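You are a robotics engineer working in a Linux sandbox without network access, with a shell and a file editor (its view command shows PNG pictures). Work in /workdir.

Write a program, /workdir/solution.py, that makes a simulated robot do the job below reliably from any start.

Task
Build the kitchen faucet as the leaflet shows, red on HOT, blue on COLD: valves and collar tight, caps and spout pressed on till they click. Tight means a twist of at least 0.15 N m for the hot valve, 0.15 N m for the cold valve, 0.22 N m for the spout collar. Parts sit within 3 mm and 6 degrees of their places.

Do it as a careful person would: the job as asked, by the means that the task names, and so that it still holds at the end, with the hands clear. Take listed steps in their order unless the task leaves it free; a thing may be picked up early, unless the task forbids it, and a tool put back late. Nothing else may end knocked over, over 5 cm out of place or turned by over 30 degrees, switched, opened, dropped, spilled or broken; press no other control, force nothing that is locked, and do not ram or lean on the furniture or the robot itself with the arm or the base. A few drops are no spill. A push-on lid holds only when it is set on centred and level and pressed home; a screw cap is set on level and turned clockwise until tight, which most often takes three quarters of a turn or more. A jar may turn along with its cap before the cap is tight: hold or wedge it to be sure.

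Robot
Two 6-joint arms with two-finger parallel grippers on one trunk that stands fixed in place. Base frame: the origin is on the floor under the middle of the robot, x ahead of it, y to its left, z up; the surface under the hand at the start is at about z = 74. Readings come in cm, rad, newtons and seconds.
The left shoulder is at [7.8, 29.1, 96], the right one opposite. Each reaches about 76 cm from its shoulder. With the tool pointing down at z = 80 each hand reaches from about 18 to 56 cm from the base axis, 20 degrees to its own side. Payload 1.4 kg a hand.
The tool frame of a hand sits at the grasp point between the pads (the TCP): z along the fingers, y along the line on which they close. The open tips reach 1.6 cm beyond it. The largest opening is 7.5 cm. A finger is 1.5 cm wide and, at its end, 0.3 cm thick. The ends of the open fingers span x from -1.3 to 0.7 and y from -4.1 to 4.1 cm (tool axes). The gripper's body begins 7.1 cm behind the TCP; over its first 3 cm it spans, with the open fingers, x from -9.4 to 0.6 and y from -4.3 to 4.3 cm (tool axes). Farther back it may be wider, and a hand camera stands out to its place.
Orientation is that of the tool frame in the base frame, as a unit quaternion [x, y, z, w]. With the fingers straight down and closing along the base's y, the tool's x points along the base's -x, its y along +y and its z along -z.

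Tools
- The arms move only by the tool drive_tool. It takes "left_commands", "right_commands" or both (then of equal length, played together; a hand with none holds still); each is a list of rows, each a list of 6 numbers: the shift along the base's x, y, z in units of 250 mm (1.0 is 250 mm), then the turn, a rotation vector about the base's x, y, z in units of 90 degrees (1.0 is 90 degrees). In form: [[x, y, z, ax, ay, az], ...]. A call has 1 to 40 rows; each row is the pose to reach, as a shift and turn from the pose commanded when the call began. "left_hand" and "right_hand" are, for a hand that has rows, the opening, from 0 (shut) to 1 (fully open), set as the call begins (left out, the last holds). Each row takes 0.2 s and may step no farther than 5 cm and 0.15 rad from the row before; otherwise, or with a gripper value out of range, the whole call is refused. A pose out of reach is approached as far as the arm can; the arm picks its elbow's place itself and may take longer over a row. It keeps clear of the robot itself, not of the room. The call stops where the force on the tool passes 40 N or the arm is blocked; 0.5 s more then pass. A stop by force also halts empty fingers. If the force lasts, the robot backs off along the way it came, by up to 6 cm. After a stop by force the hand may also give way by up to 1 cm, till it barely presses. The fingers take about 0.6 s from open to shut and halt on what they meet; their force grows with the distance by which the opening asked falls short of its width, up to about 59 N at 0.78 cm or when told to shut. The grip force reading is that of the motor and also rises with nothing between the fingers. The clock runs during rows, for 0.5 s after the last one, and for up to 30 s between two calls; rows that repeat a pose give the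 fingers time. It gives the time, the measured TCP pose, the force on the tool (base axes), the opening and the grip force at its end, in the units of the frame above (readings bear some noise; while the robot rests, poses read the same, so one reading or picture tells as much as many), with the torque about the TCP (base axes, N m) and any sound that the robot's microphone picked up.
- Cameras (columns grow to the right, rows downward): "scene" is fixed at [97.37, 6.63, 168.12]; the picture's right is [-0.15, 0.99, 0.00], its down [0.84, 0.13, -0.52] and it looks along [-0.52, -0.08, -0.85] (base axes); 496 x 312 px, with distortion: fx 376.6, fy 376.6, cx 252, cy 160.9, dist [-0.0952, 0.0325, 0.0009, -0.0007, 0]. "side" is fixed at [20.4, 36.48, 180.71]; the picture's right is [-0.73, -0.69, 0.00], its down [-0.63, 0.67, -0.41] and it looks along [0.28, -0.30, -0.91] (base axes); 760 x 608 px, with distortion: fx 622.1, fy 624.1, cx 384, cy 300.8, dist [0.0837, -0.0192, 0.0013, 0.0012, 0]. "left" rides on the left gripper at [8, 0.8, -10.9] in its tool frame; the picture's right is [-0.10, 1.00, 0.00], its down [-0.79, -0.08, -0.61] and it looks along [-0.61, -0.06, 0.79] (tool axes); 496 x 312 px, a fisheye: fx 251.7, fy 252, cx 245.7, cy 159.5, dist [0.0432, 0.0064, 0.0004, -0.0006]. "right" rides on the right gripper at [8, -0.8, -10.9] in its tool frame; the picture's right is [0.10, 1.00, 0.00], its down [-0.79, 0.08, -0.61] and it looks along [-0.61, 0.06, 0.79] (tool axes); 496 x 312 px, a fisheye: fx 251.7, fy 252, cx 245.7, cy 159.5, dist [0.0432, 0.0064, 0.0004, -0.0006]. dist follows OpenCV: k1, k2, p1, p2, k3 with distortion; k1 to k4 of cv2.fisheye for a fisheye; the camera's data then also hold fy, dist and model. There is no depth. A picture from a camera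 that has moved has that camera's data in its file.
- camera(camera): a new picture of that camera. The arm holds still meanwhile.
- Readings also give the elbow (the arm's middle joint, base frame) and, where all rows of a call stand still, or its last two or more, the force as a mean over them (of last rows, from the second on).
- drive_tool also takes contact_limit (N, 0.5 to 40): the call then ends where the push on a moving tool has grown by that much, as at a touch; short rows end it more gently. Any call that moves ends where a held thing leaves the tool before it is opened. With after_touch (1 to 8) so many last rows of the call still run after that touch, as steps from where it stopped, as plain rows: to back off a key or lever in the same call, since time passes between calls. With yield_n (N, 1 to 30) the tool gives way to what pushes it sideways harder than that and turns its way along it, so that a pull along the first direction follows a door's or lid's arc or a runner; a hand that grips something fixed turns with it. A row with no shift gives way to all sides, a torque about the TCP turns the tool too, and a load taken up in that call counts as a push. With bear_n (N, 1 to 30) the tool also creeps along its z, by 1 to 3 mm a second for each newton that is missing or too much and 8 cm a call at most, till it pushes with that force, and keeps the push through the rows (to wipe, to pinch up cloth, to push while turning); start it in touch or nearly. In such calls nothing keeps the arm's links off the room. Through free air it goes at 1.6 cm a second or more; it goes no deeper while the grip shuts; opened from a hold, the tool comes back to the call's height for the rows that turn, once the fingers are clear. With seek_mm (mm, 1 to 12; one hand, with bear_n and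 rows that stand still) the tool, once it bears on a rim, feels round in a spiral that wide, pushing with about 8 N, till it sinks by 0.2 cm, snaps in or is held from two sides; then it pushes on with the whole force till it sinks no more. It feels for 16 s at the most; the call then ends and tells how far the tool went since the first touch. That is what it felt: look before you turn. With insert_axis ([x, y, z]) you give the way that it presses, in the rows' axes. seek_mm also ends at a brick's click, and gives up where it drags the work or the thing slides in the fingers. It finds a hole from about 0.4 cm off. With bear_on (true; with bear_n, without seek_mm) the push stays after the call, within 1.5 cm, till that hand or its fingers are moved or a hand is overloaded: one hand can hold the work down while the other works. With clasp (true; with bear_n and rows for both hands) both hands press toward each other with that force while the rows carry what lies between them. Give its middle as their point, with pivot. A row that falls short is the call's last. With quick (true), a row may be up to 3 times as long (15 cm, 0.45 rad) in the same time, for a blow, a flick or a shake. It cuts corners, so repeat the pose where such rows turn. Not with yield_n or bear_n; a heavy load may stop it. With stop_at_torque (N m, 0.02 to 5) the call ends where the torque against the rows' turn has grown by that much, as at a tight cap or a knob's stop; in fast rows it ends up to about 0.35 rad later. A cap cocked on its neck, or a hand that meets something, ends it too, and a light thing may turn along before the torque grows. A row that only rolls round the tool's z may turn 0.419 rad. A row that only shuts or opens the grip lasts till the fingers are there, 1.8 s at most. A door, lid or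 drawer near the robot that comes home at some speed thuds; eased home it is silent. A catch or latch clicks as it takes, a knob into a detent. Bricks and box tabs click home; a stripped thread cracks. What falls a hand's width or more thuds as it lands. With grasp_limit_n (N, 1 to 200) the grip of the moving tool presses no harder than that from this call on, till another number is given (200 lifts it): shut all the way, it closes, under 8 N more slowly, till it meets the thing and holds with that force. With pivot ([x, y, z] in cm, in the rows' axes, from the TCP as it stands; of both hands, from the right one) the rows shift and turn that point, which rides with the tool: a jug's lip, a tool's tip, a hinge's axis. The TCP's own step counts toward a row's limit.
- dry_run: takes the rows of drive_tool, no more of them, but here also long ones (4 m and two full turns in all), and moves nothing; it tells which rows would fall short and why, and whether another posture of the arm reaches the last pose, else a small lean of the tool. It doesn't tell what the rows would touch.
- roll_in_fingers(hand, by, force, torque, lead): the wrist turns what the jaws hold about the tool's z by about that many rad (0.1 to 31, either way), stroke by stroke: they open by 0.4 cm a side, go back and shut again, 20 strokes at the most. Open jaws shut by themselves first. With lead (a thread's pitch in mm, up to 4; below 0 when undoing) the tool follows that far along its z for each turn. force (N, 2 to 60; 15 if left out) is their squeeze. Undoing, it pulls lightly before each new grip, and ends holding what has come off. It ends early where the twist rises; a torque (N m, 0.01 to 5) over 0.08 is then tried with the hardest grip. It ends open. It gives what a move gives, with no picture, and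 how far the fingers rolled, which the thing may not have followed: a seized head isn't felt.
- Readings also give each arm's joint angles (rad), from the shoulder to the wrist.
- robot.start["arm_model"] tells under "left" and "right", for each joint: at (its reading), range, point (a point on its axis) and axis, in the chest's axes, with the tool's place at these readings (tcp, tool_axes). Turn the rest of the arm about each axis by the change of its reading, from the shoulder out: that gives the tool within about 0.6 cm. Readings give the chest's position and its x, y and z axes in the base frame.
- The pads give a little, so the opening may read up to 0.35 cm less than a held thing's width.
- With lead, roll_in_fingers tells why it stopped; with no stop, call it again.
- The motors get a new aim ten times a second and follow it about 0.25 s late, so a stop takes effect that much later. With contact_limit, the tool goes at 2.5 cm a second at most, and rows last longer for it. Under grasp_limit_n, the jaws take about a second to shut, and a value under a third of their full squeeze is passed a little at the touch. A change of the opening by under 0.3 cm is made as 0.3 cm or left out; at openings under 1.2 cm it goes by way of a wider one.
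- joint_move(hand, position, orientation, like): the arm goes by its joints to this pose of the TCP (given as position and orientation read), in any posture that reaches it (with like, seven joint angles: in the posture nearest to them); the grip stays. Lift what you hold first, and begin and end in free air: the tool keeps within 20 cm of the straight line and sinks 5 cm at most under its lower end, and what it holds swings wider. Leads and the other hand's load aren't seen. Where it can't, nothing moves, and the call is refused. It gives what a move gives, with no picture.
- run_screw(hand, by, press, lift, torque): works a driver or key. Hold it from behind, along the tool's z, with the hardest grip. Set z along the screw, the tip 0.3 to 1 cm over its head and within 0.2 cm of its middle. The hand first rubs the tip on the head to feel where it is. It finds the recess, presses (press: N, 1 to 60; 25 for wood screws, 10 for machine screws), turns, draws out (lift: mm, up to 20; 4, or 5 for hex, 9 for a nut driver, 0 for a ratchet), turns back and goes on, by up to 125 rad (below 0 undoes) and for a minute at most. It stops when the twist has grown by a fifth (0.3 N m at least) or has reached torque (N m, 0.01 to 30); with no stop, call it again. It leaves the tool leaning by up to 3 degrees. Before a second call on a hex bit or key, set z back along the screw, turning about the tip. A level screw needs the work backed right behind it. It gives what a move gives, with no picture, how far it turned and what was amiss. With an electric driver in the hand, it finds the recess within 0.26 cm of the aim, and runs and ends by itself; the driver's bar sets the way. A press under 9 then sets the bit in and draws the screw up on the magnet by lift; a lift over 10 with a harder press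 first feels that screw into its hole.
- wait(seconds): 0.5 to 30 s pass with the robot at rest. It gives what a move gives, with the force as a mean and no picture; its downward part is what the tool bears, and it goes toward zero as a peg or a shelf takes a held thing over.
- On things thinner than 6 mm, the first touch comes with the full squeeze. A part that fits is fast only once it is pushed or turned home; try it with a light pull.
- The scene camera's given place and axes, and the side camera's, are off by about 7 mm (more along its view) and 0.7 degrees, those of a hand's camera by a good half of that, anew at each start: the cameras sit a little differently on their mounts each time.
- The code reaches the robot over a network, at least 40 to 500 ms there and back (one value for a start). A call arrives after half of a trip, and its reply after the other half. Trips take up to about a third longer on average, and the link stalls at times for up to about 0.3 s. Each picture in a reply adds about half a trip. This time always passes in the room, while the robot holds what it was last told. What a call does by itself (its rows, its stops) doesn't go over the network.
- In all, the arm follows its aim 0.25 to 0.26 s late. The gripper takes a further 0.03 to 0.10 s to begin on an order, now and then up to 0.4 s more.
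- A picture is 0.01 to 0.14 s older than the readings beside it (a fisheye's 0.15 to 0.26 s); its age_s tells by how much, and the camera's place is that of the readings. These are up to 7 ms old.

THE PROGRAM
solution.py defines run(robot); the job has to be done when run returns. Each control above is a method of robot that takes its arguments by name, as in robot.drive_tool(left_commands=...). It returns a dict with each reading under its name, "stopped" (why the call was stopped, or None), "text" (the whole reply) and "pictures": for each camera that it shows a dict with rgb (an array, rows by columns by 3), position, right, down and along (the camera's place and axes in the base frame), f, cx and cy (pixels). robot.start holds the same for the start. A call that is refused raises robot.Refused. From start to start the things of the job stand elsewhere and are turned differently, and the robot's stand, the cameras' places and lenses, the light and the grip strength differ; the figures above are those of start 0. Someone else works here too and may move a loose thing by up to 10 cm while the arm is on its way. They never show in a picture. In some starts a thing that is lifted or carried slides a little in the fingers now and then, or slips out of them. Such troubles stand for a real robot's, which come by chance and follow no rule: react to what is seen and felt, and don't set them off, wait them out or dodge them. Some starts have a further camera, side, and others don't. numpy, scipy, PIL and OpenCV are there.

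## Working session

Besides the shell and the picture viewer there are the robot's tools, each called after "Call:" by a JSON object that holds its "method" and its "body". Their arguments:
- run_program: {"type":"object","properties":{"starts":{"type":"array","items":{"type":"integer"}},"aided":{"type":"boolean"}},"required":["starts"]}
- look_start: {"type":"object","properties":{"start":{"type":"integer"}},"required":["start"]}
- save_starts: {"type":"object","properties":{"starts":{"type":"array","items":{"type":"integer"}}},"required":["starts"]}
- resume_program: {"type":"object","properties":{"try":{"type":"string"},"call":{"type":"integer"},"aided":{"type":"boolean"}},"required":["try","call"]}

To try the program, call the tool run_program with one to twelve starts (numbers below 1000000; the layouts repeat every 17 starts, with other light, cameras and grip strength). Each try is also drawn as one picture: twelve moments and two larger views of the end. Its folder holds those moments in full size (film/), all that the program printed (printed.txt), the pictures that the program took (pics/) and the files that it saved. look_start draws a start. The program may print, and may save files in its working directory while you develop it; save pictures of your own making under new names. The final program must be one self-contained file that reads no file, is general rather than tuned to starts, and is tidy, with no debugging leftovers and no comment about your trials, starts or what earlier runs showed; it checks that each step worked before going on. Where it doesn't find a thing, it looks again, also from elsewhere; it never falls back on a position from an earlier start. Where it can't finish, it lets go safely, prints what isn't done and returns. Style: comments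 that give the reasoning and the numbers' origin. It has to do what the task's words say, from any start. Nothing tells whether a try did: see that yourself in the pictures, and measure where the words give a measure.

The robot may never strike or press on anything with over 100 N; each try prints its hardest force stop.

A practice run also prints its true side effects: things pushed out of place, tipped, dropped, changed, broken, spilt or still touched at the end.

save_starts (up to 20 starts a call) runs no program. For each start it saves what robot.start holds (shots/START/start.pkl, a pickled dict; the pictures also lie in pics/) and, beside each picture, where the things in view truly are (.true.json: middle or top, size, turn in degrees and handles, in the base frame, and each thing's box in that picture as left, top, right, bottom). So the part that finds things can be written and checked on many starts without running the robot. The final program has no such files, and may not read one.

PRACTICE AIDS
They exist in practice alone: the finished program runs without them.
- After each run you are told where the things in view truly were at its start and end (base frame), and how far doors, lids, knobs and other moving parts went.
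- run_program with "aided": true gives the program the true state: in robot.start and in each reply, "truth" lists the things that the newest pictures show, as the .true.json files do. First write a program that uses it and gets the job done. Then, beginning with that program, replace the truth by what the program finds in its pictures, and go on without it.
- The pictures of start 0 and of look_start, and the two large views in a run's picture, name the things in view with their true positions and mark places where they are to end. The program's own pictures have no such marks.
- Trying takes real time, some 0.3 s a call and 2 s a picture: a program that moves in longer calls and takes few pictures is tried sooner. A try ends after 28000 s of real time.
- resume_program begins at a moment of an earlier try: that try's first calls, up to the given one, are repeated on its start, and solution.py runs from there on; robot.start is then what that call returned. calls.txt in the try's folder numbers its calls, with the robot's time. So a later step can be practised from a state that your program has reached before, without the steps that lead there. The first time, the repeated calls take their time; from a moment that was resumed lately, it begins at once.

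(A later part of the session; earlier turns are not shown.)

```bash
cd /workdir && cat src/20_arm.py src/40_see.py; cat dv.py | head -80
```

```text
# ------------------------------------------------------------------ moving an arm

FULL_OPENING = 7.5
EMPTY = 0.12      # fingers that shut closer than this hold nothing
# Set-up errors of an arm, as one vector: joint zero offsets (degrees), sag of the joints
# under the arm's weight (degrees at full lever), shift (cm) and turn (degrees) of its camera.
OFFSETS, SAG, CAMERA_SHIFT, CAMERA_TURN = slice(0, 6), slice(6, 10), slice(10, 13), slice(13, 16)
ERROR_SPREAD = np.r_[[1.5] * 6, [0.4] * 4, 0.25, 0.25, 0.45, [0.4] * 3]


def joint_errors(q, errors):
    """True minus read joint angles."""
    upper = q[..., 1]
    fore = upper + q[..., 2] - math.pi / 2
    hand = fore + q[..., 3] - math.pi / 2
    # Horizontal levers (cm) of the three links, weighted by the mass that each joint bears.
    r1, r2, r3 = UPPER_ARM * np.sin(upper), 24.5 * np.cos(fore) + 6 * np.sin(fore), -12 * np.sin(hand)
    load = np.stack([(r1 + 0.7 * r2 + 0.3 * r3) / 30, (r2 + 0.5 * r3) / 25, r3 / 12,
                     np.cos(q[..., 4]) * np.cos(hand)], -1)
    degrees = errors[OFFSETS] + np.zeros_like(q)
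    degrees[..., 1:5] += errors[SAG] * load
    return np.radians(degrees)


class Setback(Exception):
    """Something didn't go as planned, and the step has to be taken up anew."""


def heard(reply, sound):
    return any("heard" in line and sound in line for line in reply["text"].splitlines())


class Rig:
    """Makes the robot's calls and keeps its latest readings."""

    def __init__(self, robot):
        self.robot, self.readings = robot, robot.start
        self.clicks = 0          # how often a part has been heard to click home
        self.pops = []           # where the moving hand was when one was heard to come loose
        self.berth = 0.0         # extra room (cm) between the arms, once the robot has found them too close

    def call(self, name, **arguments):
        try:
            reply = getattr(self.robot, name)(**arguments)
        except self.robot.Refused as refusal:
            raise Setback(f"a call was refused: {refusal}") from refusal
        if "clock" in reply:
            self.readings = reply
        self.clicks += heard(reply, "snap") or heard(reply, "click")
        self.berth = min(self.berth + 1.0 * ("meet the other arm" in reply["text"]), 3.0)
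        return reply


class Arm:
    """One arm. Its methods take and give true poses; the readings' errors are dealt with here."""

    def __init__(self, rig, name):
        self.rig, self.name, self.side = rig, name, SIDES[name]
        self.errors, self.fingertips = np.zeros(len(ERROR_SPREAD)), None
        self.aim = self.read_pose()          # the pose last commanded, as the robot reckons it
        self.opening = self.width
        self.held = self.grip = None         # the part in the hand, with its pose in the tool frame, and how it is held
        self.slipped = False                 # whether that part has been felt to leave it
        camera = rig.robot.start["pictures"][name]
        axes = np.array([camera["right"], camera["down"], camera["along"]], float).T
        self.given_mount = inverse(self.aim) @ frame(camera["position"], Rotation.from_matrix(axes).as_rotvec())

    def reading(self, what):
        return self.rig.readings[f"{self.name}_{what}"]

    def read_pose(self):
        return frame(self.reading("position"), Rotation.from_quat(self.reading("orientation")).as_rotvec())

    def to_true(self, T):
        q = solve_joints(self.side, T)[0]
        return forward(self.side, q + joint_errors(q, self.errors))

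    def to_read(self, T):
        q = solve_joints(self.side, T)[0]
        return forward(self.side, q - joint_errors(q, self.errors))

    @property
    def pose(self):
        return self.to_true(self.read_pose())

    @property
    def mount(self):
        """The camera's pose in the tool frame."""
        return self.given_mount @ frame(self.errors[CAMERA_SHIFT], np.radians(self.errors[CAMERA_TURN]))

    @property
    def width(self):
        return self.reading("gripper_width")

    def holding(self):
        """The held part, where it is in the room."""
        return Thing(self.held.shape, self.pose @ self.held.pose)

    def room(self, T):
        """How far (rad) poses are from the arm's limits; 10 cm of stretch count as one rad."""
        q, stretch = solve_joints(self.side, T)
        q = q - joint_errors(q, self.errors)
        inside = np.minimum(q - JOINT_RANGE[:, 0], JOINT_RANGE[:, 1] - q).min(-1)
        return np.minimum(inside, stretch / 10)

    def rows(self, poses):
        steps = (place_of(poses) - place_of(self.aim)) / 25
        return np.c_[steps, rotvec_between(self.aim, poses) / (math.pi / 2)].tolist()

    def send(self, poses, opening=None, **how):
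        """One drive_tool call through these read poses. Tells whether it got to the last."""
        how[f"{self.name}_commands"] = self.rows(poses)
        if opening is not None:
            self.opening = min(opening, FULL_OPENING)
            how[f"{self.name}_hand"] = self.opening / FULL_OPENING
        reply = self.rig.call("drive_tool", **how)
        if self.held is not None and "left the tool" in (reply["stopped"] or ""):
            self.slipped = True
        if heard(reply, "pop"):
            self.rig.pops.append(place_of(self.pose))
        # After a stop or a pose out of reach, the robot goes on from where it is.
        self.aim = self.read_pose() if reply["stopped"] or "out of reach" in reply["text"] else poses[-1]
        return not reply["stopped"] and distance(place_of(self.aim), place_of(poses[-1])) < 1.0

    def drive(self, goals, step=3.0, turn=0.12, rest=0, **how):
        """Go through the true poses in straight lines, by step cm and turn rad a row at most."""
        poses, last = [], self.aim
        for goal in self.to_read(np.reshape(goals, (-1, 4, 4))):
            way, about = place_of(goal) - place_of(last), rotvec_between(last, goal)
            count = max(1, math.ceil(max(np.linalg.norm(way) / step, np.linalg.norm(about) / turn)))
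            poses += [moved(last, way * k / count, about * k / count) for k in range(1, count + 1)]
            last = goal
        poses = np.array(poses + [last] * rest)
        while len(poses):
            # A row's turn is counted from the call's start, so keep that under half a turn.
            too_far = np.linalg.norm(rotvec_between(self.aim, poses[:40]), axis=1) > 2.8
            count = int(np.argmax(too_far)) if too_far.any() else 40
            if not self.send(poses[:count], **how):
                return False
            poses = poses[count:]
        return True

    def hold_still(self, rows, **how):
        return self.send(np.tile(self.aim, (rows, 1, 1)), **how)

    def nudge(self, way, about=(0.0, 0.0, 0.0), **how):
        """Move from the commanded pose, so that the joints' lag is kept as it is."""
        return self.drive(moved(self.to_true(self.aim), way, about), **how)

    def catch_up(self, goal, **how):
        """In free air the hand rests near its aim. If it doesn't, as after a stop, it is sent the rest of the way."""
        if distance(place_of(self.aim), place_of(self.read_pose())) < 0.55 or np.linalg.norm(self.reading("force")) > 8:
            return True
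        self.aim = self.read_pose()
        return self.drive(goal, **how)

    def settle(self, goal, within=0.06):
        """Take out the millimetres by which the sticking joints rest off their aim, sideways
        above all. Tells whether the hand is then at the goal, or something holds it off."""
        for _ in range(6):
            way, about = place_of(goal) - place_of(self.pose), rotvec_between(self.pose, goal)
            if np.linalg.norm(way * [1, 1, 0.4]) < within or distance(place_of(self.aim), place_of(self.read_pose())) > 0.9:
                break
            self.nudge(0.6 * way, 0.6 * about * (np.linalg.norm(about) > 0.015))
        return distance(place_of(self.pose), place_of(goal)) < 0.3


# ------------------------------------------------------------------ pictures

CAMERA_PITCH = math.radians(37.6)    # the hand cameras look this far off the fingers' direction
TOP, WOOD, BRASS, RED, BLUE, BLACK, PALE = range(7)     # materials; PALE is chrome, paper or wall


def ramp(x, low, high):
    return np.clip((x - low) / (high - low), 0, 1)


def sample(image, pixels):
    """The image's values at these pixels; 0 outside of it. Bytes stand for shares from 0 to 1."""
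    shape = pixels.shape[:-1] + image.shape[2:]
    if not pixels.size:
        return np.zeros(shape, np.float32)
    grid = pixels.astype(np.float32).reshape(-1, pixels.shape[-2], 2)
    values = cv2.remap(image, grid[..., 0], grid[..., 1], cv2.INTER_LINEAR).reshape(shape)
    return values / np.float32(255) if image.dtype == np.uint8 else values


class Picture:
    """A picture of a hand camera, with where that camera was."""

    def __init__(self, arm, data):
        self.arm, self.opening, self.read_tool = arm, arm.width, arm.read_pose()
        self.rgb = np.asarray(data["rgb"])
        self.focal, self.middle = np.array([data["f"], data["fy"]]), np.array([data["cx"], data["cy"]])
        self.lens = np.asarray(data["dist"], float)
        self.reckon()

    @property
    def smooth(self):
        return cv2.GaussianBlur(self.rgb.astype(np.float32), (0, 0), 0.6)

    def reckon(self):
        """Work out the camera's pose from the arm's readings; play is how good that is (cm)."""
        self.put(self.arm.to_true(self.read_tool) @ self.arm.mount, 0.12)
        self.free, self.plain = self.hand_masks()

    def put(self, pose, play):
        self.pose, self.play, self.tool = pose, play, pose @ inverse(self.arm.mount)
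        self.own_hand = [Fingers(self.opening, self.tool)]

    def project(self, points):
        """Pixels of points, by OpenCV's fisheye model."""
        local = (points - place_of(self.pose)) @ self.pose[:3, :3]
        off_axis = np.hypot(local[..., 0], local[..., 1]) + 1e-9
        angle = np.arctan2(off_axis, local[..., 2])
        bent = angle * np.polyval(np.r_[self.lens[::-1], 1.0], np.minimum(angle, 1.4) ** 2)
        return self.middle + self.focal * local[..., :2] * (bent / off_axis)[..., None]

    def hand_masks(self):
        """Two masks: 0 where the hand's own fingers and body are, and 0 where their edges are."""
        free, plain = np.full((2,) + self.rgb.shape[:2], 255, np.uint8)
        body = [(FINGER_NEAR_EDGE, y, -6.0) for y in np.linspace(-6.5, 6.5, 8)] + [(-9, 14, -9), (-9, -14, -9)]
        outlines = [np.round(self.project(carry(self.tool, piece))).astype(np.int32)
                    for piece in [body] + Fingers(self.opening).outlines]
        for outline in outlines:
            cv2.fillPoly(free, [outline], 0.0)
        cv2.polylines(cv2.fillPoly(plain, outlines[:1], 0.0), outlines, False, 0.0)
        return [cv2.erode(mask, np.ones((size, size)), borderValue=0) for mask, size in ((free, 5), (plain, 3))]

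    def without(self, clouds):
        """A copy in which the outline round each cloud of points doesn't count."""
        other = copy.copy(self)
        other.materials, other.free = self.materials, self.free.copy()
        for cloud in clouds:
            cv2.fillConvexPoly(other.free, cv2.convexHull(np.round(self.project(cloud)).astype(np.int32)), 0.0)
        return other

    def materials(self):
        """How much each pixel looks like each material.

        Ratios of the colour channels don't change in shadows, and taken against those of the
        blue table they don't change with the camera's colour cast either."""
        logs = np.log(self.smooth + 4)
        warm = logs[..., 0] - logs[..., 2]
        green = logs[..., 1] - (logs[..., 0] + logs[..., 2]) / 2
        light = logs.mean(2)
        seen = self.free > 0
        table = seen & (warm < np.percentile(warm[seen], 3) + 0.15)
        warm, green, light = (c - np.median(c[table]) for c in (warm, green, light))
        coloured = ramp(warm, 0.5, 0.9)
        brass = ramp(green, 0.1, 0.25) * coloured
        red = ramp(-green, 0.2, 0.45) * ramp(warm, 0.3, 0.7)
        blue = ramp(-warm, 0.25, 0.55)
        black = ramp(-light, 0.6, 1.1) * (1 - np.maximum(coloured, blue))
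        top = (1 - ramp(np.abs(warm), 0.1, 0.25)) * (1 - black) * (1 - ramp(light, 0.35, 0.6))
        wood = coloured * (1 - np.maximum(brass, red))
        pale = ramp(1 - top - black - blue - cv2.dilate(coloured, np.ones((3, 3))), 0, 1) * ramp(light, -0.5, -0.1)
        return (255 * np.dstack([top, wood, brass, red, blue, black, pale])).astype(np.uint8)


def viewpoint(arm, target, azimuth, slant, away):
    """Tool poses whose camera sees target from that side, slant off the vertical and away cm off.

    The target comes into the picture's upper part, which the fingers leave free."""
    tool = pointing(azimuth, slant - CAMERA_PITCH + 0.38)
    camera = target - away * pointing(azimuth, slant)[..., :3, 2]
    return shift(*np.moveaxis(camera - place_of(tool @ arm.mount), -1, 0)) @ tool
# dev helpers on top of the src modules
import glob,pickle,json,types,time,sys
from tl import st,tr,save,grid,lab,big
for _f in sorted(glob.glob('/workdir/src/*.py')): exec(compile(open(_f).read(),_f,'exec'))
np.set_printoptions(precision=2,suppress=True,linewidth=170)
class FakeRobot:
    def __init__(s,start): s.start=start
def arms_of(start):
    rig=Rig(FakeRobot(start)); return rig,{n:Arm(rig,n) for n in SIDES}
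def pic_of(arms,rec):
    a=arms[rec['cam']]; a.rig.readings=rec['r']; p=Picture(a,rec['pic']); p.truth=rec.get('truth'); p.tag=rec.get('tag'); p.n=rec.get('n'); return p
def dots(im,uv,s,col=(255,0,255),r=1.0):
    for u in ((np.asarray(uv).reshape(-1,2)+.5)*s-.5):
        if abs(u).max()<5000: cv2.circle(im,tuple(np.round(u*16).astype(int).tolist()),int(16*r),col,-1,cv2.LINE_AA,4)
def recs(d): return [pickle.load(open(f,'rb')) for f in sorted(glob.glob(glob.glob(f'/workdir/runs/{d}')[0]+'/snap*.pkl'))]
def load(d):
    R=recs(d); rig,A=arms_of(st(int(d.split('start')[1])%17)); return A,[pic_of(A,r) for r in R]
def overlay(p,pieces,pose,s=2,others=(),im=None,col=(255,0,255)):
    if im is None: im=big(p.rgb,s)
    eye=carry(inverse(pose),place_of(p.pose)); sp=3*min(25,distance(place_of(p.pose),place_of(pose)))/252
    rows=np.concatenate([q.edges(eye,sp) for q in pieces]); rows=rows[~hidden(eye,rows[:,:3],pieces)]
    P=carry(pose,rows[:,:3]); P=P[~hidden(place_of(p.pose),P,others)]; dots(im,p.project(P),s,col); return im
def crop(im,p,pt,s,h=40):
    u,v=np.round((p.project(np.array(pt,float))+.5)*s).astype(int); h=int(h*s)
    return cv2.getRectSubPix(im,(2*h,2*h),(float(u),float(v)))
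def calib(A,P,start=None):
    for a in A.values(): find_fingertips(a,[p for p in P if p.arm is a and p.tag=='table'])
    f=spot_faucet([p for p in P if p.tag=='table']) if start is None else start
    S=Scene(f[0][1]); F=S.faucet
    F.fits=[x for x in [Thing(FAUCET,g).fit(p,.7,.05) for p,g in f] if x.support>.45]; mis=calibrate(F)
    for it in range(3):
        for p in P: p.reckon()
        F.fits=[x for x in [F.fit(p,(.5,.25,.15)[it],(.025,.015,.01)[it]) for p in P] if x.support>.45 and x.count>80]; mis=calibrate(F)
    for p in P: p.reckon()
    return S,mis
def zoom(p,pieces,pose,pt,h=30,size=330,others=(),both=False):
    s=size/2/h; c=p.project(np.array(pt,float)); M=np.array([[s,0,size/2-s*c[0]],[0,s,size/2-s*c[1]]])
    im=cv2.warpAffine(p.rgb,M,(size,size),flags=cv2.INTER_CUBIC); raw=im.copy()
    if pieces:
        eye=carry(inverse(pose),place_of(p.pose)); sp=2*distance(place_of(p.pose),pt)/252
        rows=np.concatenate([q.edges(eye,sp) for q in pieces]); rows=rows[~hidden(eye,rows[:,:3],pieces)]
        P=carry(pose,rows[:,:3]); P=P[~hidden(place_of(p.pose),P,others)]; dots(im,p.project(P)@M[:,:2].T+M[:,2],1,(255,0,255),1.1)
    return np.hstack([raw,im]) if both else im
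def tpose(t):
    c=t['centre']; L=t['size'][2]
    if t['tilt']>60: return shift(*c)@spin(Z,math.radians(t['yaw']))@spin(Y,math.pi/2)@shift(z=-L/2)
    return shift(c[0],c[1],t['foot_top_z'][0])@spin(Z,math.radians(t['yaw']))
def refload(i):
    FXY,CAL=pickle.load(open('/workdir/v/ref.pkl','rb')); R=recs(f'018_start{i}'); rig,A=arms_of(st(i))
    for h in A: A[h].errors=CAL[i][h]
    return shift(*FXY[i]),A,[pic_of(A,r) for r in R]
def mosaic(P,T,hx,hy,z,k=.1,pw=8):
    x,y=np.meshgrid(np.arange(hx,-hx,-k),np.arange(hy,-hy,-k),indexing='ij'); Q=carry(T,np.dstack([x,y,0*x+z])); num=den=0
    for p in P:
        uv=p.project(Q); w=sample(p.free,uv)*(30/np.linalg.norm(Q-place_of(p.pose),axis=-1))**pw; num=num+sample(p.smooth,uv)*w[...,None]; den=den+w
    return (num/(den[...,None]+1e-6)).astype(np.uint8)
def truths(P):
    out=[]
    for p in P:
        for t in p.truth or []:
            if not any(o['name']==t['name'] and distance(o['centre'],t['centre'])<1 for o in out): out.append(t)
    return out
KN={'jumper washer':WASHER,'hot valve':HOT_VALVE,'cold valve':COLD_VALVE,'valve shroud':SHROUD,'cross handle':HANDLE,'hot index cap':HOT_CAP,'cold index cap':COLD_CAP,'spout seal':SEAL,'spout collar':COLLAR,'swan neck spout':SPOUT}
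BY={k.name:k for k in PARTS}
def detload(i):
    E,F,sb,vb,lf,L=pickle.load(open(f'/workdir/v/det{i}.pkl','rb')); R=[r for r in recs(f'018_start{i}') if r['tag']!='narrow']; rig,A=arms_of(st(i))
    for h in A: A[h].errors,A[h].fingertips=E[h]
    S=Scene(F); S.spout_board,S.valve_board,S.leaflet=sb,vb,lf; S.loose=[Thing(BY[n],T) for n,T,r in L]
    S.G=F@inverse(shift(*pickle.load(open('/workdir/v/ref.pkl','rb'))[0][i]))
    return S,A,[pic_of(A,r) for r in R]
def show(q,h=None,size=240,n=3,both=False):
    return [lab(zoom(f.picture,q.shape.pieces,f.pose,q.middle,h=h or 1.25*q.shape.size*252/distance(place_of(f.picture.pose),q.middle),size=size,others=f.picture.own_hand,both=both),f'{q.shape.name} {f.support:.2f}') for f in q.fits[:n]]
FAU={i:v for i,v in enumerate([(53.5,0),(48.5,0),(38.5,-5),(43.5,-5),(43.5,5),(53.5,-5),(53.5,5),(43.5,-5),(38.5,5),(53.5,5),(48.5,5),(53.5,0),(53.5,5),(53.5,-5),(43.5,0),(43.5,0),(53.5,5)])}
def true_thing(t):
    k=KN[t['name']]; c=np.array(t['centre'])
    if k is SPOUT: return Thing(k,shift(*c[:2],c[2]-8.55)@spin(Z,math.radians(t['yaw']+90))@shift(5.5))
    tilt=math.radians(t['tilt']); R=spin(Z,math.radians(t['yaw']))@spin(Y,tilt)
    return Thing(k,shift(*c)@R@shift(*-k.middle))
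def true_scene(i):
    rig,A=arms_of(st(i)); S=Scene(shift(*FAU[i])); T=tr(i)
```

```bash
cd /workdir && cat src/70_crew.py
```

```text
# ------------------------------------------------------------------ moving and looking

def parked(arm):
    """A pose high at the arm's own side, out of the other arm's way."""
    return shift(25.0, 33.0 * arm.side, 103.0) @ pointing(0, 0.15)


class Crew:
    """Both arms in the room: it moves them clear of everything known, and looks with their cameras."""

    def __init__(self, robot):
        self.rig = Rig(robot)
        self.arms = [Arm(self.rig, name) for name in SIDES]
        self.scene = None
        self.unseen = []         # room to stay out of until it has been looked at
        self.daring = 0.0        # how much tighter than usual a way may be, once wider ones have failed

    def other(self, arm):
        return self.arms[arm is self.arms[0]]

    def nearest_arm(self, place):
        return min(self.arms, key=lambda arm: distance(arm_base(arm.side), place))

    def things(self):
        """Everything that stands on the table or beside it."""
        if self.scene is None:
            return self.unseen + TRUNK
        return self.unseen + TRUNK + self.scene.fixtures() + solids_of(self.scene.loose + self.scene.built)

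    def solids(self, arm, other_parked=False):
        other = self.other(arm)
        table = block(np.eye(4), 200, 200, 0, TABLE)
        held = [] if other.held is None else solids_of([other.holding()])
        return self.things() + [table] + held + arm_solids(other, parked(other) if other_parked else other.pose)

    def insist(self, arrived):
        if not arrived:
            raise Setback(self.rig.readings["stopped"] or "a pose was out of reach")

    def go(self, arm, goal, opening=None):
        """Move to the goal by a clear way. If the fingers are to change, they travel with the narrower opening."""
        if opening is not None and opening < arm.opening:
            arm.hold_still(1, opening=opening)
        load = None
        if arm.held is not None:
            points = carry(arm.held.pose, arm.held.shape.points[::3])
            load = np.c_[points, np.full(len(points), 0.3)]
        poses, lack = route(arm, arm.pose, goal, self.solids(arm), load, load is not None and self.scene.hazard)
        if lack > 2.0 + self.daring:
            raise Setback("no clear way was found")
        if not arm.drive(poses, step=3.6 if load is None and lack < 1.0 else 1.8, turn=0.14, rest=1):
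            reason = self.rig.readings["stopped"]
            arm.nudge(2.0 * UP, step=1.0)      # off whatever it has met
            raise Setback(reason or "a pose was out of reach")
        self.insist(arm.catch_up(goal))
        if opening is not None and opening > arm.opening + 0.1:
            arm.hold_still(1, opening=opening)

    def park(self, arm):
        if distance(place_of(arm.pose), place_of(parked(arm))) > 5:
            try:
                self.go(arm, parked(arm))
            except Setback:      # the other arm may have to make way first
                self.go(self.other(arm), parked(self.other(arm)))
                self.go(arm, parked(arm))

    def look(self, arm):
        self.rig.call("wait", seconds=0.5)      # a picture is a quarter of a second old, and the arm lags as much
        return Picture(arm, self.rig.call("camera", camera=arm.name)["pictures"][arm.name])

    def viewpoint_for(self, arm, points, slant, away, azimuth=0.0, unlike=(), hiding=(), solids=()):
        """The best tool pose to see these points from, and what speaks against it.

        slant, away and azimuth (counted from the arm's own direction to them) are wishes;
        the view should differ from those of the pictures in unlike."""
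        target = np.mean(points, axis=0)
        turns, slants, aways = (v.ravel() for v in np.meshgrid(
            np.arange(-2.0, 2.01, 0.2), np.arange(0, 1.35, 0.11), away * np.array([0.85, 1, 1.25, 1.55])))
        tools = viewpoint(arm, target, heading(target - arm_base(arm.side)) + turns, slants, aways[:, None])
        eyes = place_of(tools @ arm.mount)
        costs = (slants - slant) ** 2 + 0.25 * (turns - azimuth) ** 2 + 4 * np.log(aways / away) ** 2
        for picture in unlike:
            costs += 2 * np.exp(-((unit(eyes - target) - unit(place_of(picture.pose) - target)) ** 2).sum(1) / 0.6 ** 2)
        costs += strain(arm, tools, arm.opening if arm.held else FULL_OPENING, self.solids(arm) + list(solids), 3.0)
        hiding = list(hiding) + ([] if self.scene is None else self.scene.hiding())
        best = np.argsort(costs)[:150]
        costs[best] += [5 * hidden(eye, points, hiding).mean() for eye in eyes[best]]
        k = best[np.argmin(costs[best])]
        return tools[k], costs[k]

    def look_at(self, arm, points, slant, away, **wishes):
        """A picture of these points, or None if the arm finds no place to take it from."""
        tool, cost = self.viewpoint_for(arm, np.reshape(points, (-1, 3)), slant, away, **wishes)
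        if cost > 12:
            return None
        self.go(arm, tool, None if arm.held else FULL_OPENING)
        return self.look(arm)

    def try_looks(self, arm, views):
        """Pictures for a list of look_at's arguments, leaving out those that can't be had."""
        self.park(self.other(arm))
        pictures = []
        for points, slant, away, wishes in views:
            try:
                pictures.append(self.look_at(arm, points, slant, away, **wishes))
            except Setback:
                continue
        return [picture for picture in pictures if picture is not None]

    # -------------------------------------------------------------- the first survey

    def survey(self):
        """Find the faucet, calibrate the arms on it, and find the fixtures and the parts."""
        # Until they are found, the spout (18 cm tall) and the wall at the left may be anywhere.
        self.unseen = [block(shift(60.0), 42, 60, 0, 91), block(shift(y=66.0), 100, 20, 0, 200), block(shift(88.0), 20, 60, 0, 102)]
        pictures = []
        for away, slant in ((33, 0.0), (38, 0.4), (33, 0.8)):
            for arm in self.arms:
                places = [(24, 32), (42, 34), (60, 34), (62, 6), (44, 6), (25, 4)]
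                mine = self.try_looks(arm, [((x, y * arm.side, TABLE), slant, away, {}) for x, y in places])
                find_fingertips(arm, mine)
                pictures += mine
            spotted = spot_faucet(pictures)
            fits = [fit for fit in (Thing(FAUCET, pose).fit(picture, 0.7, 0.05) for picture, pose in spotted) if fit.support > 0.45]
            if len({fit.picture.arm for fit in fits}) == len(self.arms):
                break
        else:
            raise Setback("the faucet wasn't found")
        self.scene = Scene(spotted[0][1])
        self.scene.faucet.fits = fits
        calibrate(self.scene.faucet)
        self.refine(pictures, (0.5,))

        # Views from all round make each joint's error show. The small parts are under 7 cm tall.
        self.unseen = [block(self.scene.faucet.pose, 40, 50, 0, 81)] + (
            self.unseen[:1] if self.scene.spout_board is None else [block(self.scene.spout_board, 11, 9, 0, 93)])
        views = [(0, -1.2, 0.5, 27), (6, -0.6, 0.2, 24), (-6, 0, 0.8, 26), (8, 0, 0.3, 20),
                 (6, 0.6, 0.7, 22), (0, 1.2, 0.3, 26), (3, 0.9, 0.1, 22), (0, -0.3, 0.5, 21)]
        for arm in self.arms[::-1]:
            pictures += self.try_looks(arm, [(carry(self.scene.faucet.pose, (0, y * arm.side, 79)), slant, away,
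                                              {"azimuth": azimuth * arm.side}) for y, azimuth, slant, away in views])
        self.refine(pictures, (0.4, 0.25, 0.15))
        self.scene.find_hot_side(pictures)
        self.scene.find_parts(pictures, self.scene.table_span())
        for part in [part for part in self.scene.loose if part.rating < 0.75]:      # the true one may be in the way elsewhere
            with contextlib.suppress(Setback):
                self.inspect(part, self.nearest_arm(part.middle))
        self.unseen = []
        if self.scene.missing():
            self.search(pictures)

    def refine(self, pictures, leeways):
        """Calibrate on the faucet anew, with each of these leeways (cm) for its fits, and find the fixtures."""
        faucet = self.scene.faucet
        for leeway in leeways:
            for picture in pictures:
                picture.reckon()
            fits = [faucet.fit(picture, leeway, leeway / 18) for picture in pictures]
            faucet.fits = [fit for fit in fits if fit.support > 0.45 and fit.count > 80]
            calibrate(faucet)
        for picture in pictures:
            picture.reckon()
        self.scene.find_fixtures(pictures)

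    # -------------------------------------------------------------- looking for parts

    def scan(self, places, pictures, away):
        """Add pictures until each of the places shows well in about two, or is found to be hidden."""
        def worth(picture):
            eye = place_of(picture.pose)
            seen = sample(picture.free, picture.project(places)) * self.scene.trust(eye, places)
            return seen * np.minimum((away / np.linalg.norm(places - eye, axis=1)) ** 3, 1)

        need = 1.5 - sum(worth(picture) for picture in pictures) + np.zeros(len(places))
        near = np.exp(-((places[:, None] - places) ** 2).sum(-1) / 10 ** 2)
        for arm in sorted(self.arms, key=lambda arm: arm.pose[2, 3]):
            mine = places[:, 1] * arm.side >= 0
            while (need[mine] > 0.3).any():
                k = np.argmax(near @ np.maximum(need, 0) * (need > 0.3) * mine)
                earlier = [picture for picture in pictures if worth(picture)[k] > 0.3]
                for picture in self.try_looks(arm, [(places[k], 0.3, 0.85 * away, {"unlike": earlier})]):
                    pictures.append(picture)
                    need -= worth(picture)
                need -= 0.8 * near[k] ** 3

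    @contextlib.contextmanager
    def wary(self):
        """Meanwhile keep clear of the missing parts. One may stand anywhere on the table or the faucet, a
        lost one also where it was or 10 cm from there. The spout rolls far on its arc, and may end propped up."""
        scene = self.scene
        self.unseen = [block(scene.faucet.pose, 40, 50, 0, 81), block(scene.faucet.pose, 5, 15, 0, 84)] + [
            drum(shift(*part.middle[:2]), part.shape.size + 10, 0, carry(part.pose, part.shape.body)[:, 2].max())
            for part in scene.lost]
        if SPOUT in scene.missing():
            self.unseen.append(block(scene.faucet.pose, 40, 50, 0, 92))
        try:
            yield
        finally:
            self.unseen = []

    def search(self, pictures, near=None, reach=14.0, away=30.0):
        """Look over the table, or only within reach of a place, for the parts that are missing."""
        scene = self.scene
        places = carry(scene.faucet.pose, [(x, y, TABLE) for x in np.arange(-25, 24, 4.0) for y in np.arange(-46, 47, 4.0)])
        places[:, 2] = scene.ground(places) + 0.8
        wanted = ~over(placed(scene.leaflet, UNDER_LEAFLET), places)
        span = scene.table_span()
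        if near is not None:
            wanted &= np.linalg.norm(places[:, :2] - near[:2], axis=1) < reach
            span = near[:2] - reach - 4, near[:2] + reach + 4
        with self.wary():
            self.scan(places[wanted], pictures, away)
        scene.find_boards(pictures, 0.65)      # they may have been moved, by hand or by a falling part
        # A poor find nearby mustn't end the search; the closer the whole table has had to be searched, the poorer it may be.
        scene.find_parts(pictures, span, 0.25 + 0.01 * away if near is None else 0.72)

    def search_faucet(self):
        """Look at the faucet from all round, for missing parts that have fallen onto it."""
        scene, pictures = self.scene, []
        with self.wary():
            for arm, (azimuth, slant) in itertools.product(self.arms, ((-0.9, 0.7), (0.0, 0.1), (0.9, 0.6))):
                points = carry(scene.faucet.pose, [(0, y * arm.side, SEAT_TOP) for y in (-6, 4, 14)])
                pictures += self.try_looks(arm, [(points, slant, 24.0, {"azimuth": azimuth * arm.side, "unlike": pictures})])
        reach = np.array([12, 22]) + 6 * (SPOUT in scene.missing())
        span = place_of(scene.faucet.pose)[:2] + [-reach, reach]
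        scene.find_parts(pictures, span, 0.66, scene.strays(pictures, scene.missing(), span))

    def inspect(self, part, arm):
        """The loose part as close pictures of this arm show it, and those pictures."""
        kind, pictures, scene = part.shape, [], self.scene
        points = carry(part.pose, kind.points[::len(kind.points) // 8])
        scene.loose.remove(part)
        others = list(scene.loose)
        scene.loose.append(part)
        for azimuth in (-0.5, 0.5, 0.0):
            wishes = {"azimuth": azimuth * arm.side, "unlike": pictures}
            pictures += self.try_looks(arm, [(points, 1.0 if kind is SPOUT else 0.45, 17 + 1.3 * kind.size, wishes)])
            if len(pictures) > 1:
                span = part.middle[:2] - kind.size - 4, part.middle[:2] + kind.size + 4
                guesses = [Thing(kind, part.pose)] + scene.guesses(pictures, [kind], span, 2)
                if azimuth == 0.0 and kind in SHOWY:      # the last resort: it may be propped up
                    guesses += scene.strays(pictures, [kind], span)
                found = [scene.examined(guess, pictures) for guess in guesses]
                seen = max(found, key=lambda seen: seen.rating * (not any(overlap(seen, other) for other in others + scene.built)))
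                if seen.rating > 0.65:
                    scene.loose[-1] = seen
                    return seen, pictures
        scene.doubt(part)
        raise Setback(f"the {kind.name} isn't where it was")
```

```bash
cd /workdir && sed -n 80,200p dv.py; sed -n 1,400p src/45_fit.py | sed -n '150,385p'
```

```text
    rig,A=arms_of(st(i)); S=Scene(shift(*FAU[i])); T=tr(i)
    if i<12:
        D,_,P=detload(i); Gi=inverse(D.G); S.leaflet=Gi@D.leaflet; S.spout_board=Gi@D.spout_board; S.valve_board=Gi@D.valve_board
        for t in truths(P):
            if not any(o['name']==t['name'] and distance(o['centre'],t['centre'])<1 for o in T): T.append(t)
    else:
        S.leaflet=shift(FAU[i][0]+18,FAU[i][1]+5)
        for t in T:
            if t['name']=='valve board': S.valve_board=shift(*t['centre'][:2])@spin(Z,math.radians(t['yaw']+90))
            if 'swan' in t['name']: S.spout_board=raised(true_thing(t).pose,-75)@inverse(SOCKET); S.spout_board[2,3]=0
    S.loose=[true_thing(t) for t in T if t['name'] in KN]
    if i<12:
        for q in S.loose:
            c=[o for o in D.loose if o.shape is q.shape and distance(carry(Gi,o.middle),q.middle)<1.3]
            if c and (not upright(q.pose) or q.shape is SEAL): q.pose=shift(*(q.middle-carry(Gi,c[0].middle)))@Gi@c[0].pose
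    return S,A
def snap(run,n):
    "picture n of a harness run, with the state it was taken in"
    d=glob.glob(f'/workdir/runs/{run}')[0]; r=pickle.load(open(f'{d}/snap{n:04d}.pkl','rb')); r['pic']['rgb']=cv2.imdecode(r['pic']['rgb'],1)
    i=int(d.split('start')[1]); s=st(i%17)
    if i>=17 and os.path.exists(d+'/start.pkl'): s=pickle.load(open(d+'/start.pkl','rb'))
    rig,A=arms_of(s); D=r['state']
    for h in A: A[h].errors,A[h].fingertips=D['cal'][h]; A[h].held=D['held'][h] and Thing(BY[D['held'][h][0]],D['held'][h][1])
    p=pic_of(A,r); p.A=A; p.r=r['r']; p.call=r['call']; p.S=None
    if D['scene']:
        F,sb,vb,lf,L,B,h=D['scene']; S=p.S=Scene(F); S.spout_board,S.valve_board,S.leaflet,S.hot_is_left=sb,vb,lf,h
        S.loose=[Thing(BY[n],T) for n,T in L]; S.built=[Thing(BY[n],T) for n,T in B]; p.G=F@inverse(shift(*FAU[i%17]))
    return p
def sheet(run,ns,name='s',cols=4,s=1):
    ims=[]
    for n in ns:
        p=snap(run,n); ims.append(lab(cv2.resize(p.rgb,None,fx=s,fy=s,interpolation=cv2.INTER_AREA if s<1 else cv2.INTER_CUBIC),f'{n} {p.arm.name} {p.tag} {p.r["clock"]:.0f}'))
    save(grid(ims,cols),name)
import os
def trace(run):
    f=open(glob.glob(f'/workdir/runs/{run}')[0]+'/trace.pkl','rb'); out=[]
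    while True:
        try: out.append(pickle.load(f))
        except Exception: return out
def job_of(p):
    j=Job.__new__(Job); j.arms=list(p.A.values()); j.rig=p.arm.rig; j.scene=p.S; j.unseen=[]; j.shunned=[]; j.daring=0; j.current=None
    for a in j.arms:
        a.aim=a.read_pose(); a.opening=a.width
        if a.held: a.grip=HANDLING[a.held.shape].grips[0]
    return j
def set_state(j,t):
    "put a trace entry's readings into a job"
    r=dict(j.rig.readings); h=t['arm']; r[h+'_position']=place_of(t['read']).tolist(); r[h+'_orientation']=Rotation.from_matrix(t['read'][:3,:3]).as_quat().tolist(); r[h+'_gripper_width']=t['w']; j.rig.readings=r
    return [a for a in j.arms if a.name==h][0]
    def contains(self, points):
        x, y, z = np.moveaxis((points - place_of(self.pose)) @ self.pose[:3, :3], -1, 0)
        far, inner, outer = (np.interp(-z, -FINGER[:, 0], column) for column in FINGER.T[1:])
        inner = np.where(z > FINGER[-1, 0], inner + 0.05, -FULL_OPENING)
        return ((z < TIP - 0.05) & (z > -22) & (x > far + 0.05) & (x < FINGER_NEAR_EDGE - 0.05)
                & (np.abs(y) > inner + self.opening / 2) & (np.abs(y) < self.opening / 2 + outer - 0.05))

    def edges(self, eye, spacing):
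        """Their outline as the hand's own camera sees it."""
        rows = []
        for sign, outline in zip((1, -1), self.outlines):
            for start, end in zip(outline[3:], outline[4:]):
                count = math.ceil(distance(start, end) / spacing)
                points = start + (np.arange(count)[:, None] + 0.5) / count * (end - start)
                rows.append(edge_rows(points, end - start, sign * np.cross(eye - start, end - start), contrast(BLACK, TOP)))
        return np.concatenate(rows)


def hidden(eye, points, pieces):
    """Which points have one of the pieces between them and the eye."""
    reach = np.linalg.norm(eye - points, axis=-1)[..., None, None]
    steps = np.minimum(np.geomspace(0.15, 30, 36)[:, None], reach)
    along = points[..., None, :] + steps * unit(eye - points)[..., None, :]
    return np.any([piece.contains(along).any(-1) for piece in pieces], axis=0) & (len(pieces) > 0)


def edges_near(picture, pieces, pose, pivot, width, others):
    """For the shape's visible edges: how far across each the picture's three best edges lie
    (pixels, within width), how clear they are (0 to 1), and how they move with the pivot."""
    eye = place_of(picture.pose)
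    local_eye = carry(inverse(pose), eye)
    spacing = 3.0 * distance(eye, place_of(pivot)) / picture.focal[0]
    rows = np.concatenate([piece.edges(local_eye, spacing) for piece in pieces])
    points, cue = carry(pose, rows[:, :3]), rows[:, 9:]
    pixels = picture.project(points)
    seen = sample(picture.plain, pixels) > 0.99
    seen[seen] = ~(hidden(local_eye, rows[seen, :3], pieces) | hidden(eye, points[seen], list(others) + picture.own_hand))
    if not seen.any():
        return np.zeros((0, 3)), np.zeros((0, 3)), np.zeros((0, 6))
    rows, points, cue, pixels = rows[seen], points[seen], cue[seen], pixels[seen]
    slope = (picture.project(points[:, None] + 0.01 * np.eye(3)) - pixels[:, None]) / 0.01
    along = unit(np.einsum("ni,nij->nj", rows[:, 3:6] @ pose[:3, :3].T, slope))
    across = along[:, ::-1] * [1, -1]
    pull = np.einsum("nij,nj->ni", slope, across)
    side = np.sign((pull * (rows[:, 6:9] @ pose[:3, :3].T)).sum(1))[:, None]
    across, pull = across * side, pull * side

    # Two lines of samples cross each edge: their sum shows steps across it, their difference
    # shows steps along it, which belong to something else.
    offsets = np.arange(-width - 1.5, width + 1.6, 0.5)
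    line = pixels[:, None] + offsets[:, None] * across[:, None]
    one, two = sample(picture.smooth, np.array([line - along[:, None], line + along[:, None]]))
    level = (one + two)[:, 2:-2].mean(-1) / 2 + 20
    step, askew = ((one + two)[:, :-4] - (one + two)[:, 4:]) / 2, (one - two)[:, 2:-2]
    by_cue = cue.any(1)[:, None]
    step, askew = (np.where(by_cue, 1.5 * (v * cue[:, None]).sum(-1), np.linalg.norm(v, axis=-1)) for v in (step, askew))
    clear = np.maximum(step - np.abs(askew), 0) / level * (sample(picture.plain, line[:, 2:-2]) > 0.5)
    before, peak, after = step[:, :-2], step[:, 1:-1], step[:, 2:]
    clear = np.where((peak > before) & (peak >= after), clear[:, 1:-1], 0)
    where = offsets[3:-3] + 0.25 * np.clip((before - after) / np.minimum(before - 2 * peak + after, -1e-6), -1, 1)
    best = np.argsort(-clear / (1 + (offsets[3:-3] / width) ** 2), axis=1)[:, :3]
    where, clear = np.take_along_axis(where, best, 1), np.take_along_axis(clear, best, 1)
    motion = np.c_[pull @ pivot[:3, :3], np.cross(points - place_of(pivot), pull) @ pivot[:3, :3]]
    return where, clear ** 2 / (clear ** 2 + 0.15 ** 2), motion


def offset(A, B):
    """Shift and turn from pose A to pose B, in A's axes."""
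    return np.concatenate([place_of(B) - place_of(A), rotvec_between(A, B)], -1) @ np.kron(np.eye(2), A[:3, :3])


class Fit:
    """The pose at which a thing's edges lie best on those in a picture.

    The thing may be off by about spread: three shifts (cm) along and three turns (rad) about the
    axes of pivot. Afterwards, support is the share of its edges that were found, count how many
    were in view, and doubt the covariance of the pivot's pose."""

    def __init__(self, thing, picture, pivot, spread, others=()):
        self.picture, self.pose, self.pivot, self.support, self.count = picture, thing.pose, pivot, 0.0, 0
        ray = (place_of(pivot) - place_of(picture.pose)) @ pivot[:3, :3]
        pixel = np.linalg.norm(ray) / picture.focal[0]
        wide = np.clip(2.5 * (spread[:3].max() + 2 * spread[3:5].max()) / pixel, 3, 14)
        # The first round starts from many poses, since any edge nearby can trap a single one.
        for width, tries, blurs in ((wide, 60, np.geomspace(wide / 3, 0.8, 7)), (4, 1, (1.5, 1, 0.8, 0.7)),
                                    (2.5, 1, (0.7, 0.6, 0.6))):
            where, clear, motion = edges_near(picture, thing.shape.pieces, self.pose, self.pivot, width, others)
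            if len(where) < 8:
                self.support = 0.0
                return
            so_far = offset(pivot, self.pivot)
            moves = np.random.default_rng(0).normal(size=(tries, 6)) * spread * (np.arange(tries) > 0)[:, None]
            for blur in blurs:
                match = clear * np.exp(-0.5 * ((where - (moves @ motion.T)[..., None]) / blur) ** 2)
                aim, weight = where[np.arange(len(where)), match.argmax(-1)], 0.5 * match.max(-1) / blur ** 2
                sureness = (motion.T * weight[:, None]) @ motion
                pull = (weight * aim) @ motion - so_far / spread ** 2
                moves = np.linalg.solve(sureness + np.diag(spread ** -2), pull[..., None])[..., 0]
            match = (clear * np.exp(-0.5 * ((where - (moves @ motion.T)[..., None]) / 0.8) ** 2)).max(-1)
            best = np.argmax(match.sum(1) - (((moves + so_far) / spread) ** 2).sum(1))
            self.pivot = self.pivot @ frame(moves[best, :3], moves[best, 3:])
            self.pose = self.pivot @ inverse(pivot) @ thing.pose
            self.support, self.count = match[best].mean(), len(where)
        # A third of a pixel of bias in the outline spoils the distance and lean of a small thing.
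        bias = pixel / 3 / thing.shape.size
        self.doubt = np.linalg.inv(sureness[best] + 0.1 * np.eye(6)) + np.diag(np.repeat([picture.play, bias + 0.002], 3) ** 2)
        self.doubt[:3, :3] += np.outer(ray, ray) * bias ** 2


class Shape:
    """Pieces that belong together, with the middle and the radius of the whole."""

    def __init__(self, pieces, middle, size):
        self.pieces, self.middle, self.size = pieces, np.array(middle, float), size


class Thing:
    """A shape at some pose. It can serve as a piece of a larger shape."""

    def __init__(self, shape, pose):
        self.shape, self.pose, self.fits = shape, pose, []
        self.support = self.rating = 0.0

    @property
    def middle(self):
        return carry(self.pose, self.shape.middle)

    def contains(self, points):
        inside = (points - self.middle) ** 2 @ np.ones(3) < (self.shape.size + 0.3) ** 2
        local = carry(inverse(self.pose), points[inside])
        inside[inside] = np.any([piece.contains(local) for piece in self.shape.pieces], axis=0)
        return inside

    def edges(self, eye, spacing):
        eye = carry(inverse(self.pose), eye)
        return carried_edges(self.pose, np.concatenate([piece.edges(eye, spacing) for piece in self.shape.pieces]))

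    def flipped(self):
        """The thing turned end over end."""
        return Thing(self.shape, self.pose @ shift(*self.shape.middle) @ spin(X, math.pi) @ shift(*-self.shape.middle))

    def fit(self, picture, shifts, turns, others=()):
        return Fit(self, picture, shift(*self.middle), spread_of(shifts, turns), others)

    def located(self, pictures, spread, others=(), pivot=None):
        """The thing at the pose that suits all pictures, each counted by what it is sure of."""
        pivot = shift(*self.middle) if pivot is None else pivot
        thing = self
        for leeway in (spread, np.minimum(spread, spread_of(0.15, 0.05))):
            fits = [Fit(thing, picture, thing.pose @ inverse(self.pose) @ pivot, leeway, others) for picture in pictures]
            fits = [fit for fit in fits if fit.support > 0]
            total, pull = np.diag(spread ** -2), np.zeros(6)
            for fit in fits:
                weight = np.linalg.inv(fit.doubt) * (fit.support / max(f.support for f in fits)) ** 4
                total, pull = total + weight, pull + weight @ offset(pivot, fit.pivot)
            move = np.linalg.solve(total, pull)
            thing = Thing(self.shape, pivot @ frame(move[:3], move[3:]) @ inverse(pivot) @ self.pose)
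        thing.fits = fits
        thing.support = sum(fit.support * fit.count for fit in fits) / (sum(fit.count for fit in fits) + 5)
        return thing


def spread_of(shifts, turns):
    return np.r_[np.broadcast_to(shifts, 3), np.broadcast_to(turns, 3)]


# ------------------------------------------------------------------ searching the table

CELL = 0.25


class Overview:
    """What the pictures show together at each place and height over a part of the table."""

    def __init__(self, pictures, low, high, cell=CELL, ground=None, trust=lambda eye, points: 1.0, doubt=0.03):
        """Heights count from ground(places) if that is given, else from the floor.
        trust(eye, points) tells how much a picture from there says about these points.
        doubt speaks against every material as much as that many pictures from 30 cm."""
        self.pictures, self.trust, self.doubt, self.cell, self.layers = pictures, trust, doubt, cell, {}
        self.grid = np.stack(np.meshgrid(*[np.arange(a, b, cell) for a, b in zip(low, high)], indexing="ij"), -1)
        self.ground = ground(self.grid) if ground else np.zeros(self.grid.shape[:2])

    def layer(self, height):
        """Each material's share at this height, near pictures counting most; 0 where none shows it."""
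        if height not in self.layers:
            points = np.dstack([self.grid, self.ground + height])
            total, weights = np.zeros(points.shape[:2] + (PALE + 1,), np.float32), np.full(points.shape[:2], self.doubt)
            for picture in self.pictures:
                # Weights change slowly, so every fourth cell will do for them.
                eye, few = place_of(picture.pose), points[2::4, 2::4]
                coarse = (30 / np.linalg.norm(few - eye, axis=-1)) ** 3 * sample(np.full_like(picture.free, 255), picture.project(few))
                coarse[coarse <= 0.1] = 0
                coarse[coarse > 0.1] *= self.trust(eye, few[coarse > 0.1])
                weight = cv2.resize(coarse, points.shape[1::-1])
                seen = weight > 0.02
                pixels = np.full(points.shape[:2] + (2,), -9.0)
                pixels[seen] = picture.project(points[seen])
                weight = (weight * sample(picture.free, pixels)).astype(np.float32)
                total += sample(picture.materials, pixels) * weight[..., None]
                weights += weight
            self.layers[height] = (total / weights[..., None]).astype(np.float32)
        return self.layers[height]

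    def match(self, pattern, yaw):
        """Score of a pattern (rows of x, y, height, material, weight) laid on each place."""
        cells = np.round(pattern[:, :2] @ spin(Z, yaw)[:2, :2].T / self.cell).astype(int)
        reach, score = np.abs(cells).max(), 0
        for height, material in np.unique(pattern[:, 2:4], axis=0):
            mine = (pattern[:, 2] == height) & (pattern[:, 3] == material)
            kernel = np.zeros((2 * reach + 1,) * 2, np.float32)
            np.add.at(kernel, tuple((cells[mine] + reach).T), pattern[mine, 4])
            layer = np.ascontiguousarray(self.layer(height)[..., int(material)])
            score = score + cv2.filter2D(layer, -1, kernel, borderType=cv2.BORDER_CONSTANT)
        return score

    def best(self, pattern, yaws, allowed, least, otherwise):
        """The pose on the floor of the pattern's best place, if it scores at least that."""
        scores = np.where(allowed, [self.match(pattern, yaw) for yaw in yaws], -np.inf)
        k, i, j = np.unravel_index(scores.argmax(), scores.shape)
        return shift(*self.grid[i, j]) @ spin(Z, yaws[k]) if scores[k, i, j] >= least else otherwise


def patch(half_x, half_y, height, material, weight, at=(0.0, 0.0), hole=(0.0, 0.0)):
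    """Pattern rows for a rectangle, or a frame round a hole, whose weights add up to weight."""
    x, y = (v.ravel() for v in np.meshgrid(np.arange(-half_x, half_x + 0.01, CELL), np.arange(-half_y, half_y + 0.01, CELL)))
    kept = (np.abs(x) >= hole[0]) | (np.abs(y) >= hole[1])
    return np.stack(np.broadcast_arrays(x[kept] + at[0], y[kept] + at[1], height, material, weight / kept.sum()), -1)


def ring(inner, outer, height, material, weight):
    """Pattern rows for a ring, whose weights add up to weight."""
    rows = patch(outer, outer, height, material, 1.0)
    radii = np.hypot(rows[:, 0], rows[:, 1])
    rows = rows[(inner <= radii) & (radii < outer)]
    rows[:, 4] = weight / len(rows)
    return rows
```

```bash
cd /workdir && ls runs/042_start143/pics | sed -n '/^6[2-9]/p;/^7/p' | grep png | tr '\n' ' '; cat runs/042_start143/pics/641_right.json; sed -n '625,670p' runs/042_start143/calls.txt | cut -c1-170
```

```text
621_right.png 624_right.png 628_right.png 641_right.png 643_left.png 646_right.png 648_left.png 651_right.png 653_left.png 658_right.png 660_left.png 663_right.png 665_left.png 668_right.png 670_left.png 704_right.png 706_left.png 709_left.png 712_right.png 714_left.png 717_left.png 779_right.png 781_left.png 784_left.png 787_right.png 789_left.png 793_left.png 796_right.png 798_left.png {"position": [42.6, -21.87, 102.49], "right": [-0.9861, 0.1406, 0.0885], "down": [0.1661, 0.8216, 0.5454], "along": [0.004, 0.5524, -0.8335], "f": 251.7, "cx": 245.7, "cy": 159.5, "fy": 252.0, "dist": [0.0432, 0.0064, 0.0004, -0.0006], "model": "fisheye", "age_s": 0.188}625 1018.4 s drive_tool
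626 1019.1 s drive_tool
627 1019.9 s drive_tool
628 1020.7 s drive_tool
629 1021.7 s drive_tool
630 1022.7 s drive_tool
631 1023.7 s drive_tool
632 1024.7 s drive_tool
633 1025.7 s drive_tool
634 1026.7 s drive_tool
635 1027.7 s drive_tool
636 1028.7 s drive_tool
637 1029.7 s drive_tool
638 1030.7 s drive_tool
639 1031.7 s drive_tool
640 1032.7 s drive_tool
641 1033.9 s drive_tool
642 1034.7 s drive_tool
643 1035.5 s drive_tool
644 1036.5 s drive_tool
645 1037.5 s drive_tool
646 1038.5 s drive_tool
647 1039.5 s drive_tool
648 1040.3 s drive_tool
649 1041.0 s drive_tool
650 1042.1 s wait
651 1042.2 s camera
652 1043.4 s wait
653 1043.5 s camera
654 1046.1 s drive_tool
655 1047.2 s wait
656 1047.2 s camera
657 1049.4 s drive_tool
658 1050.5 s wait
659 1050.6 s camera
660 1051.7 s wait
661 1051.8 s camera
662 1054.6 s drive_tool
663 1055.7 s wait
664 1055.8 s camera
665 1057.0 s drive_tool
666 1058.0 s drive_tool
667 1059.0 s drive_tool
668 1060.0 s drive_tool
669 1061.0 s drive_tool
670 1062.0 s drive_tool
```

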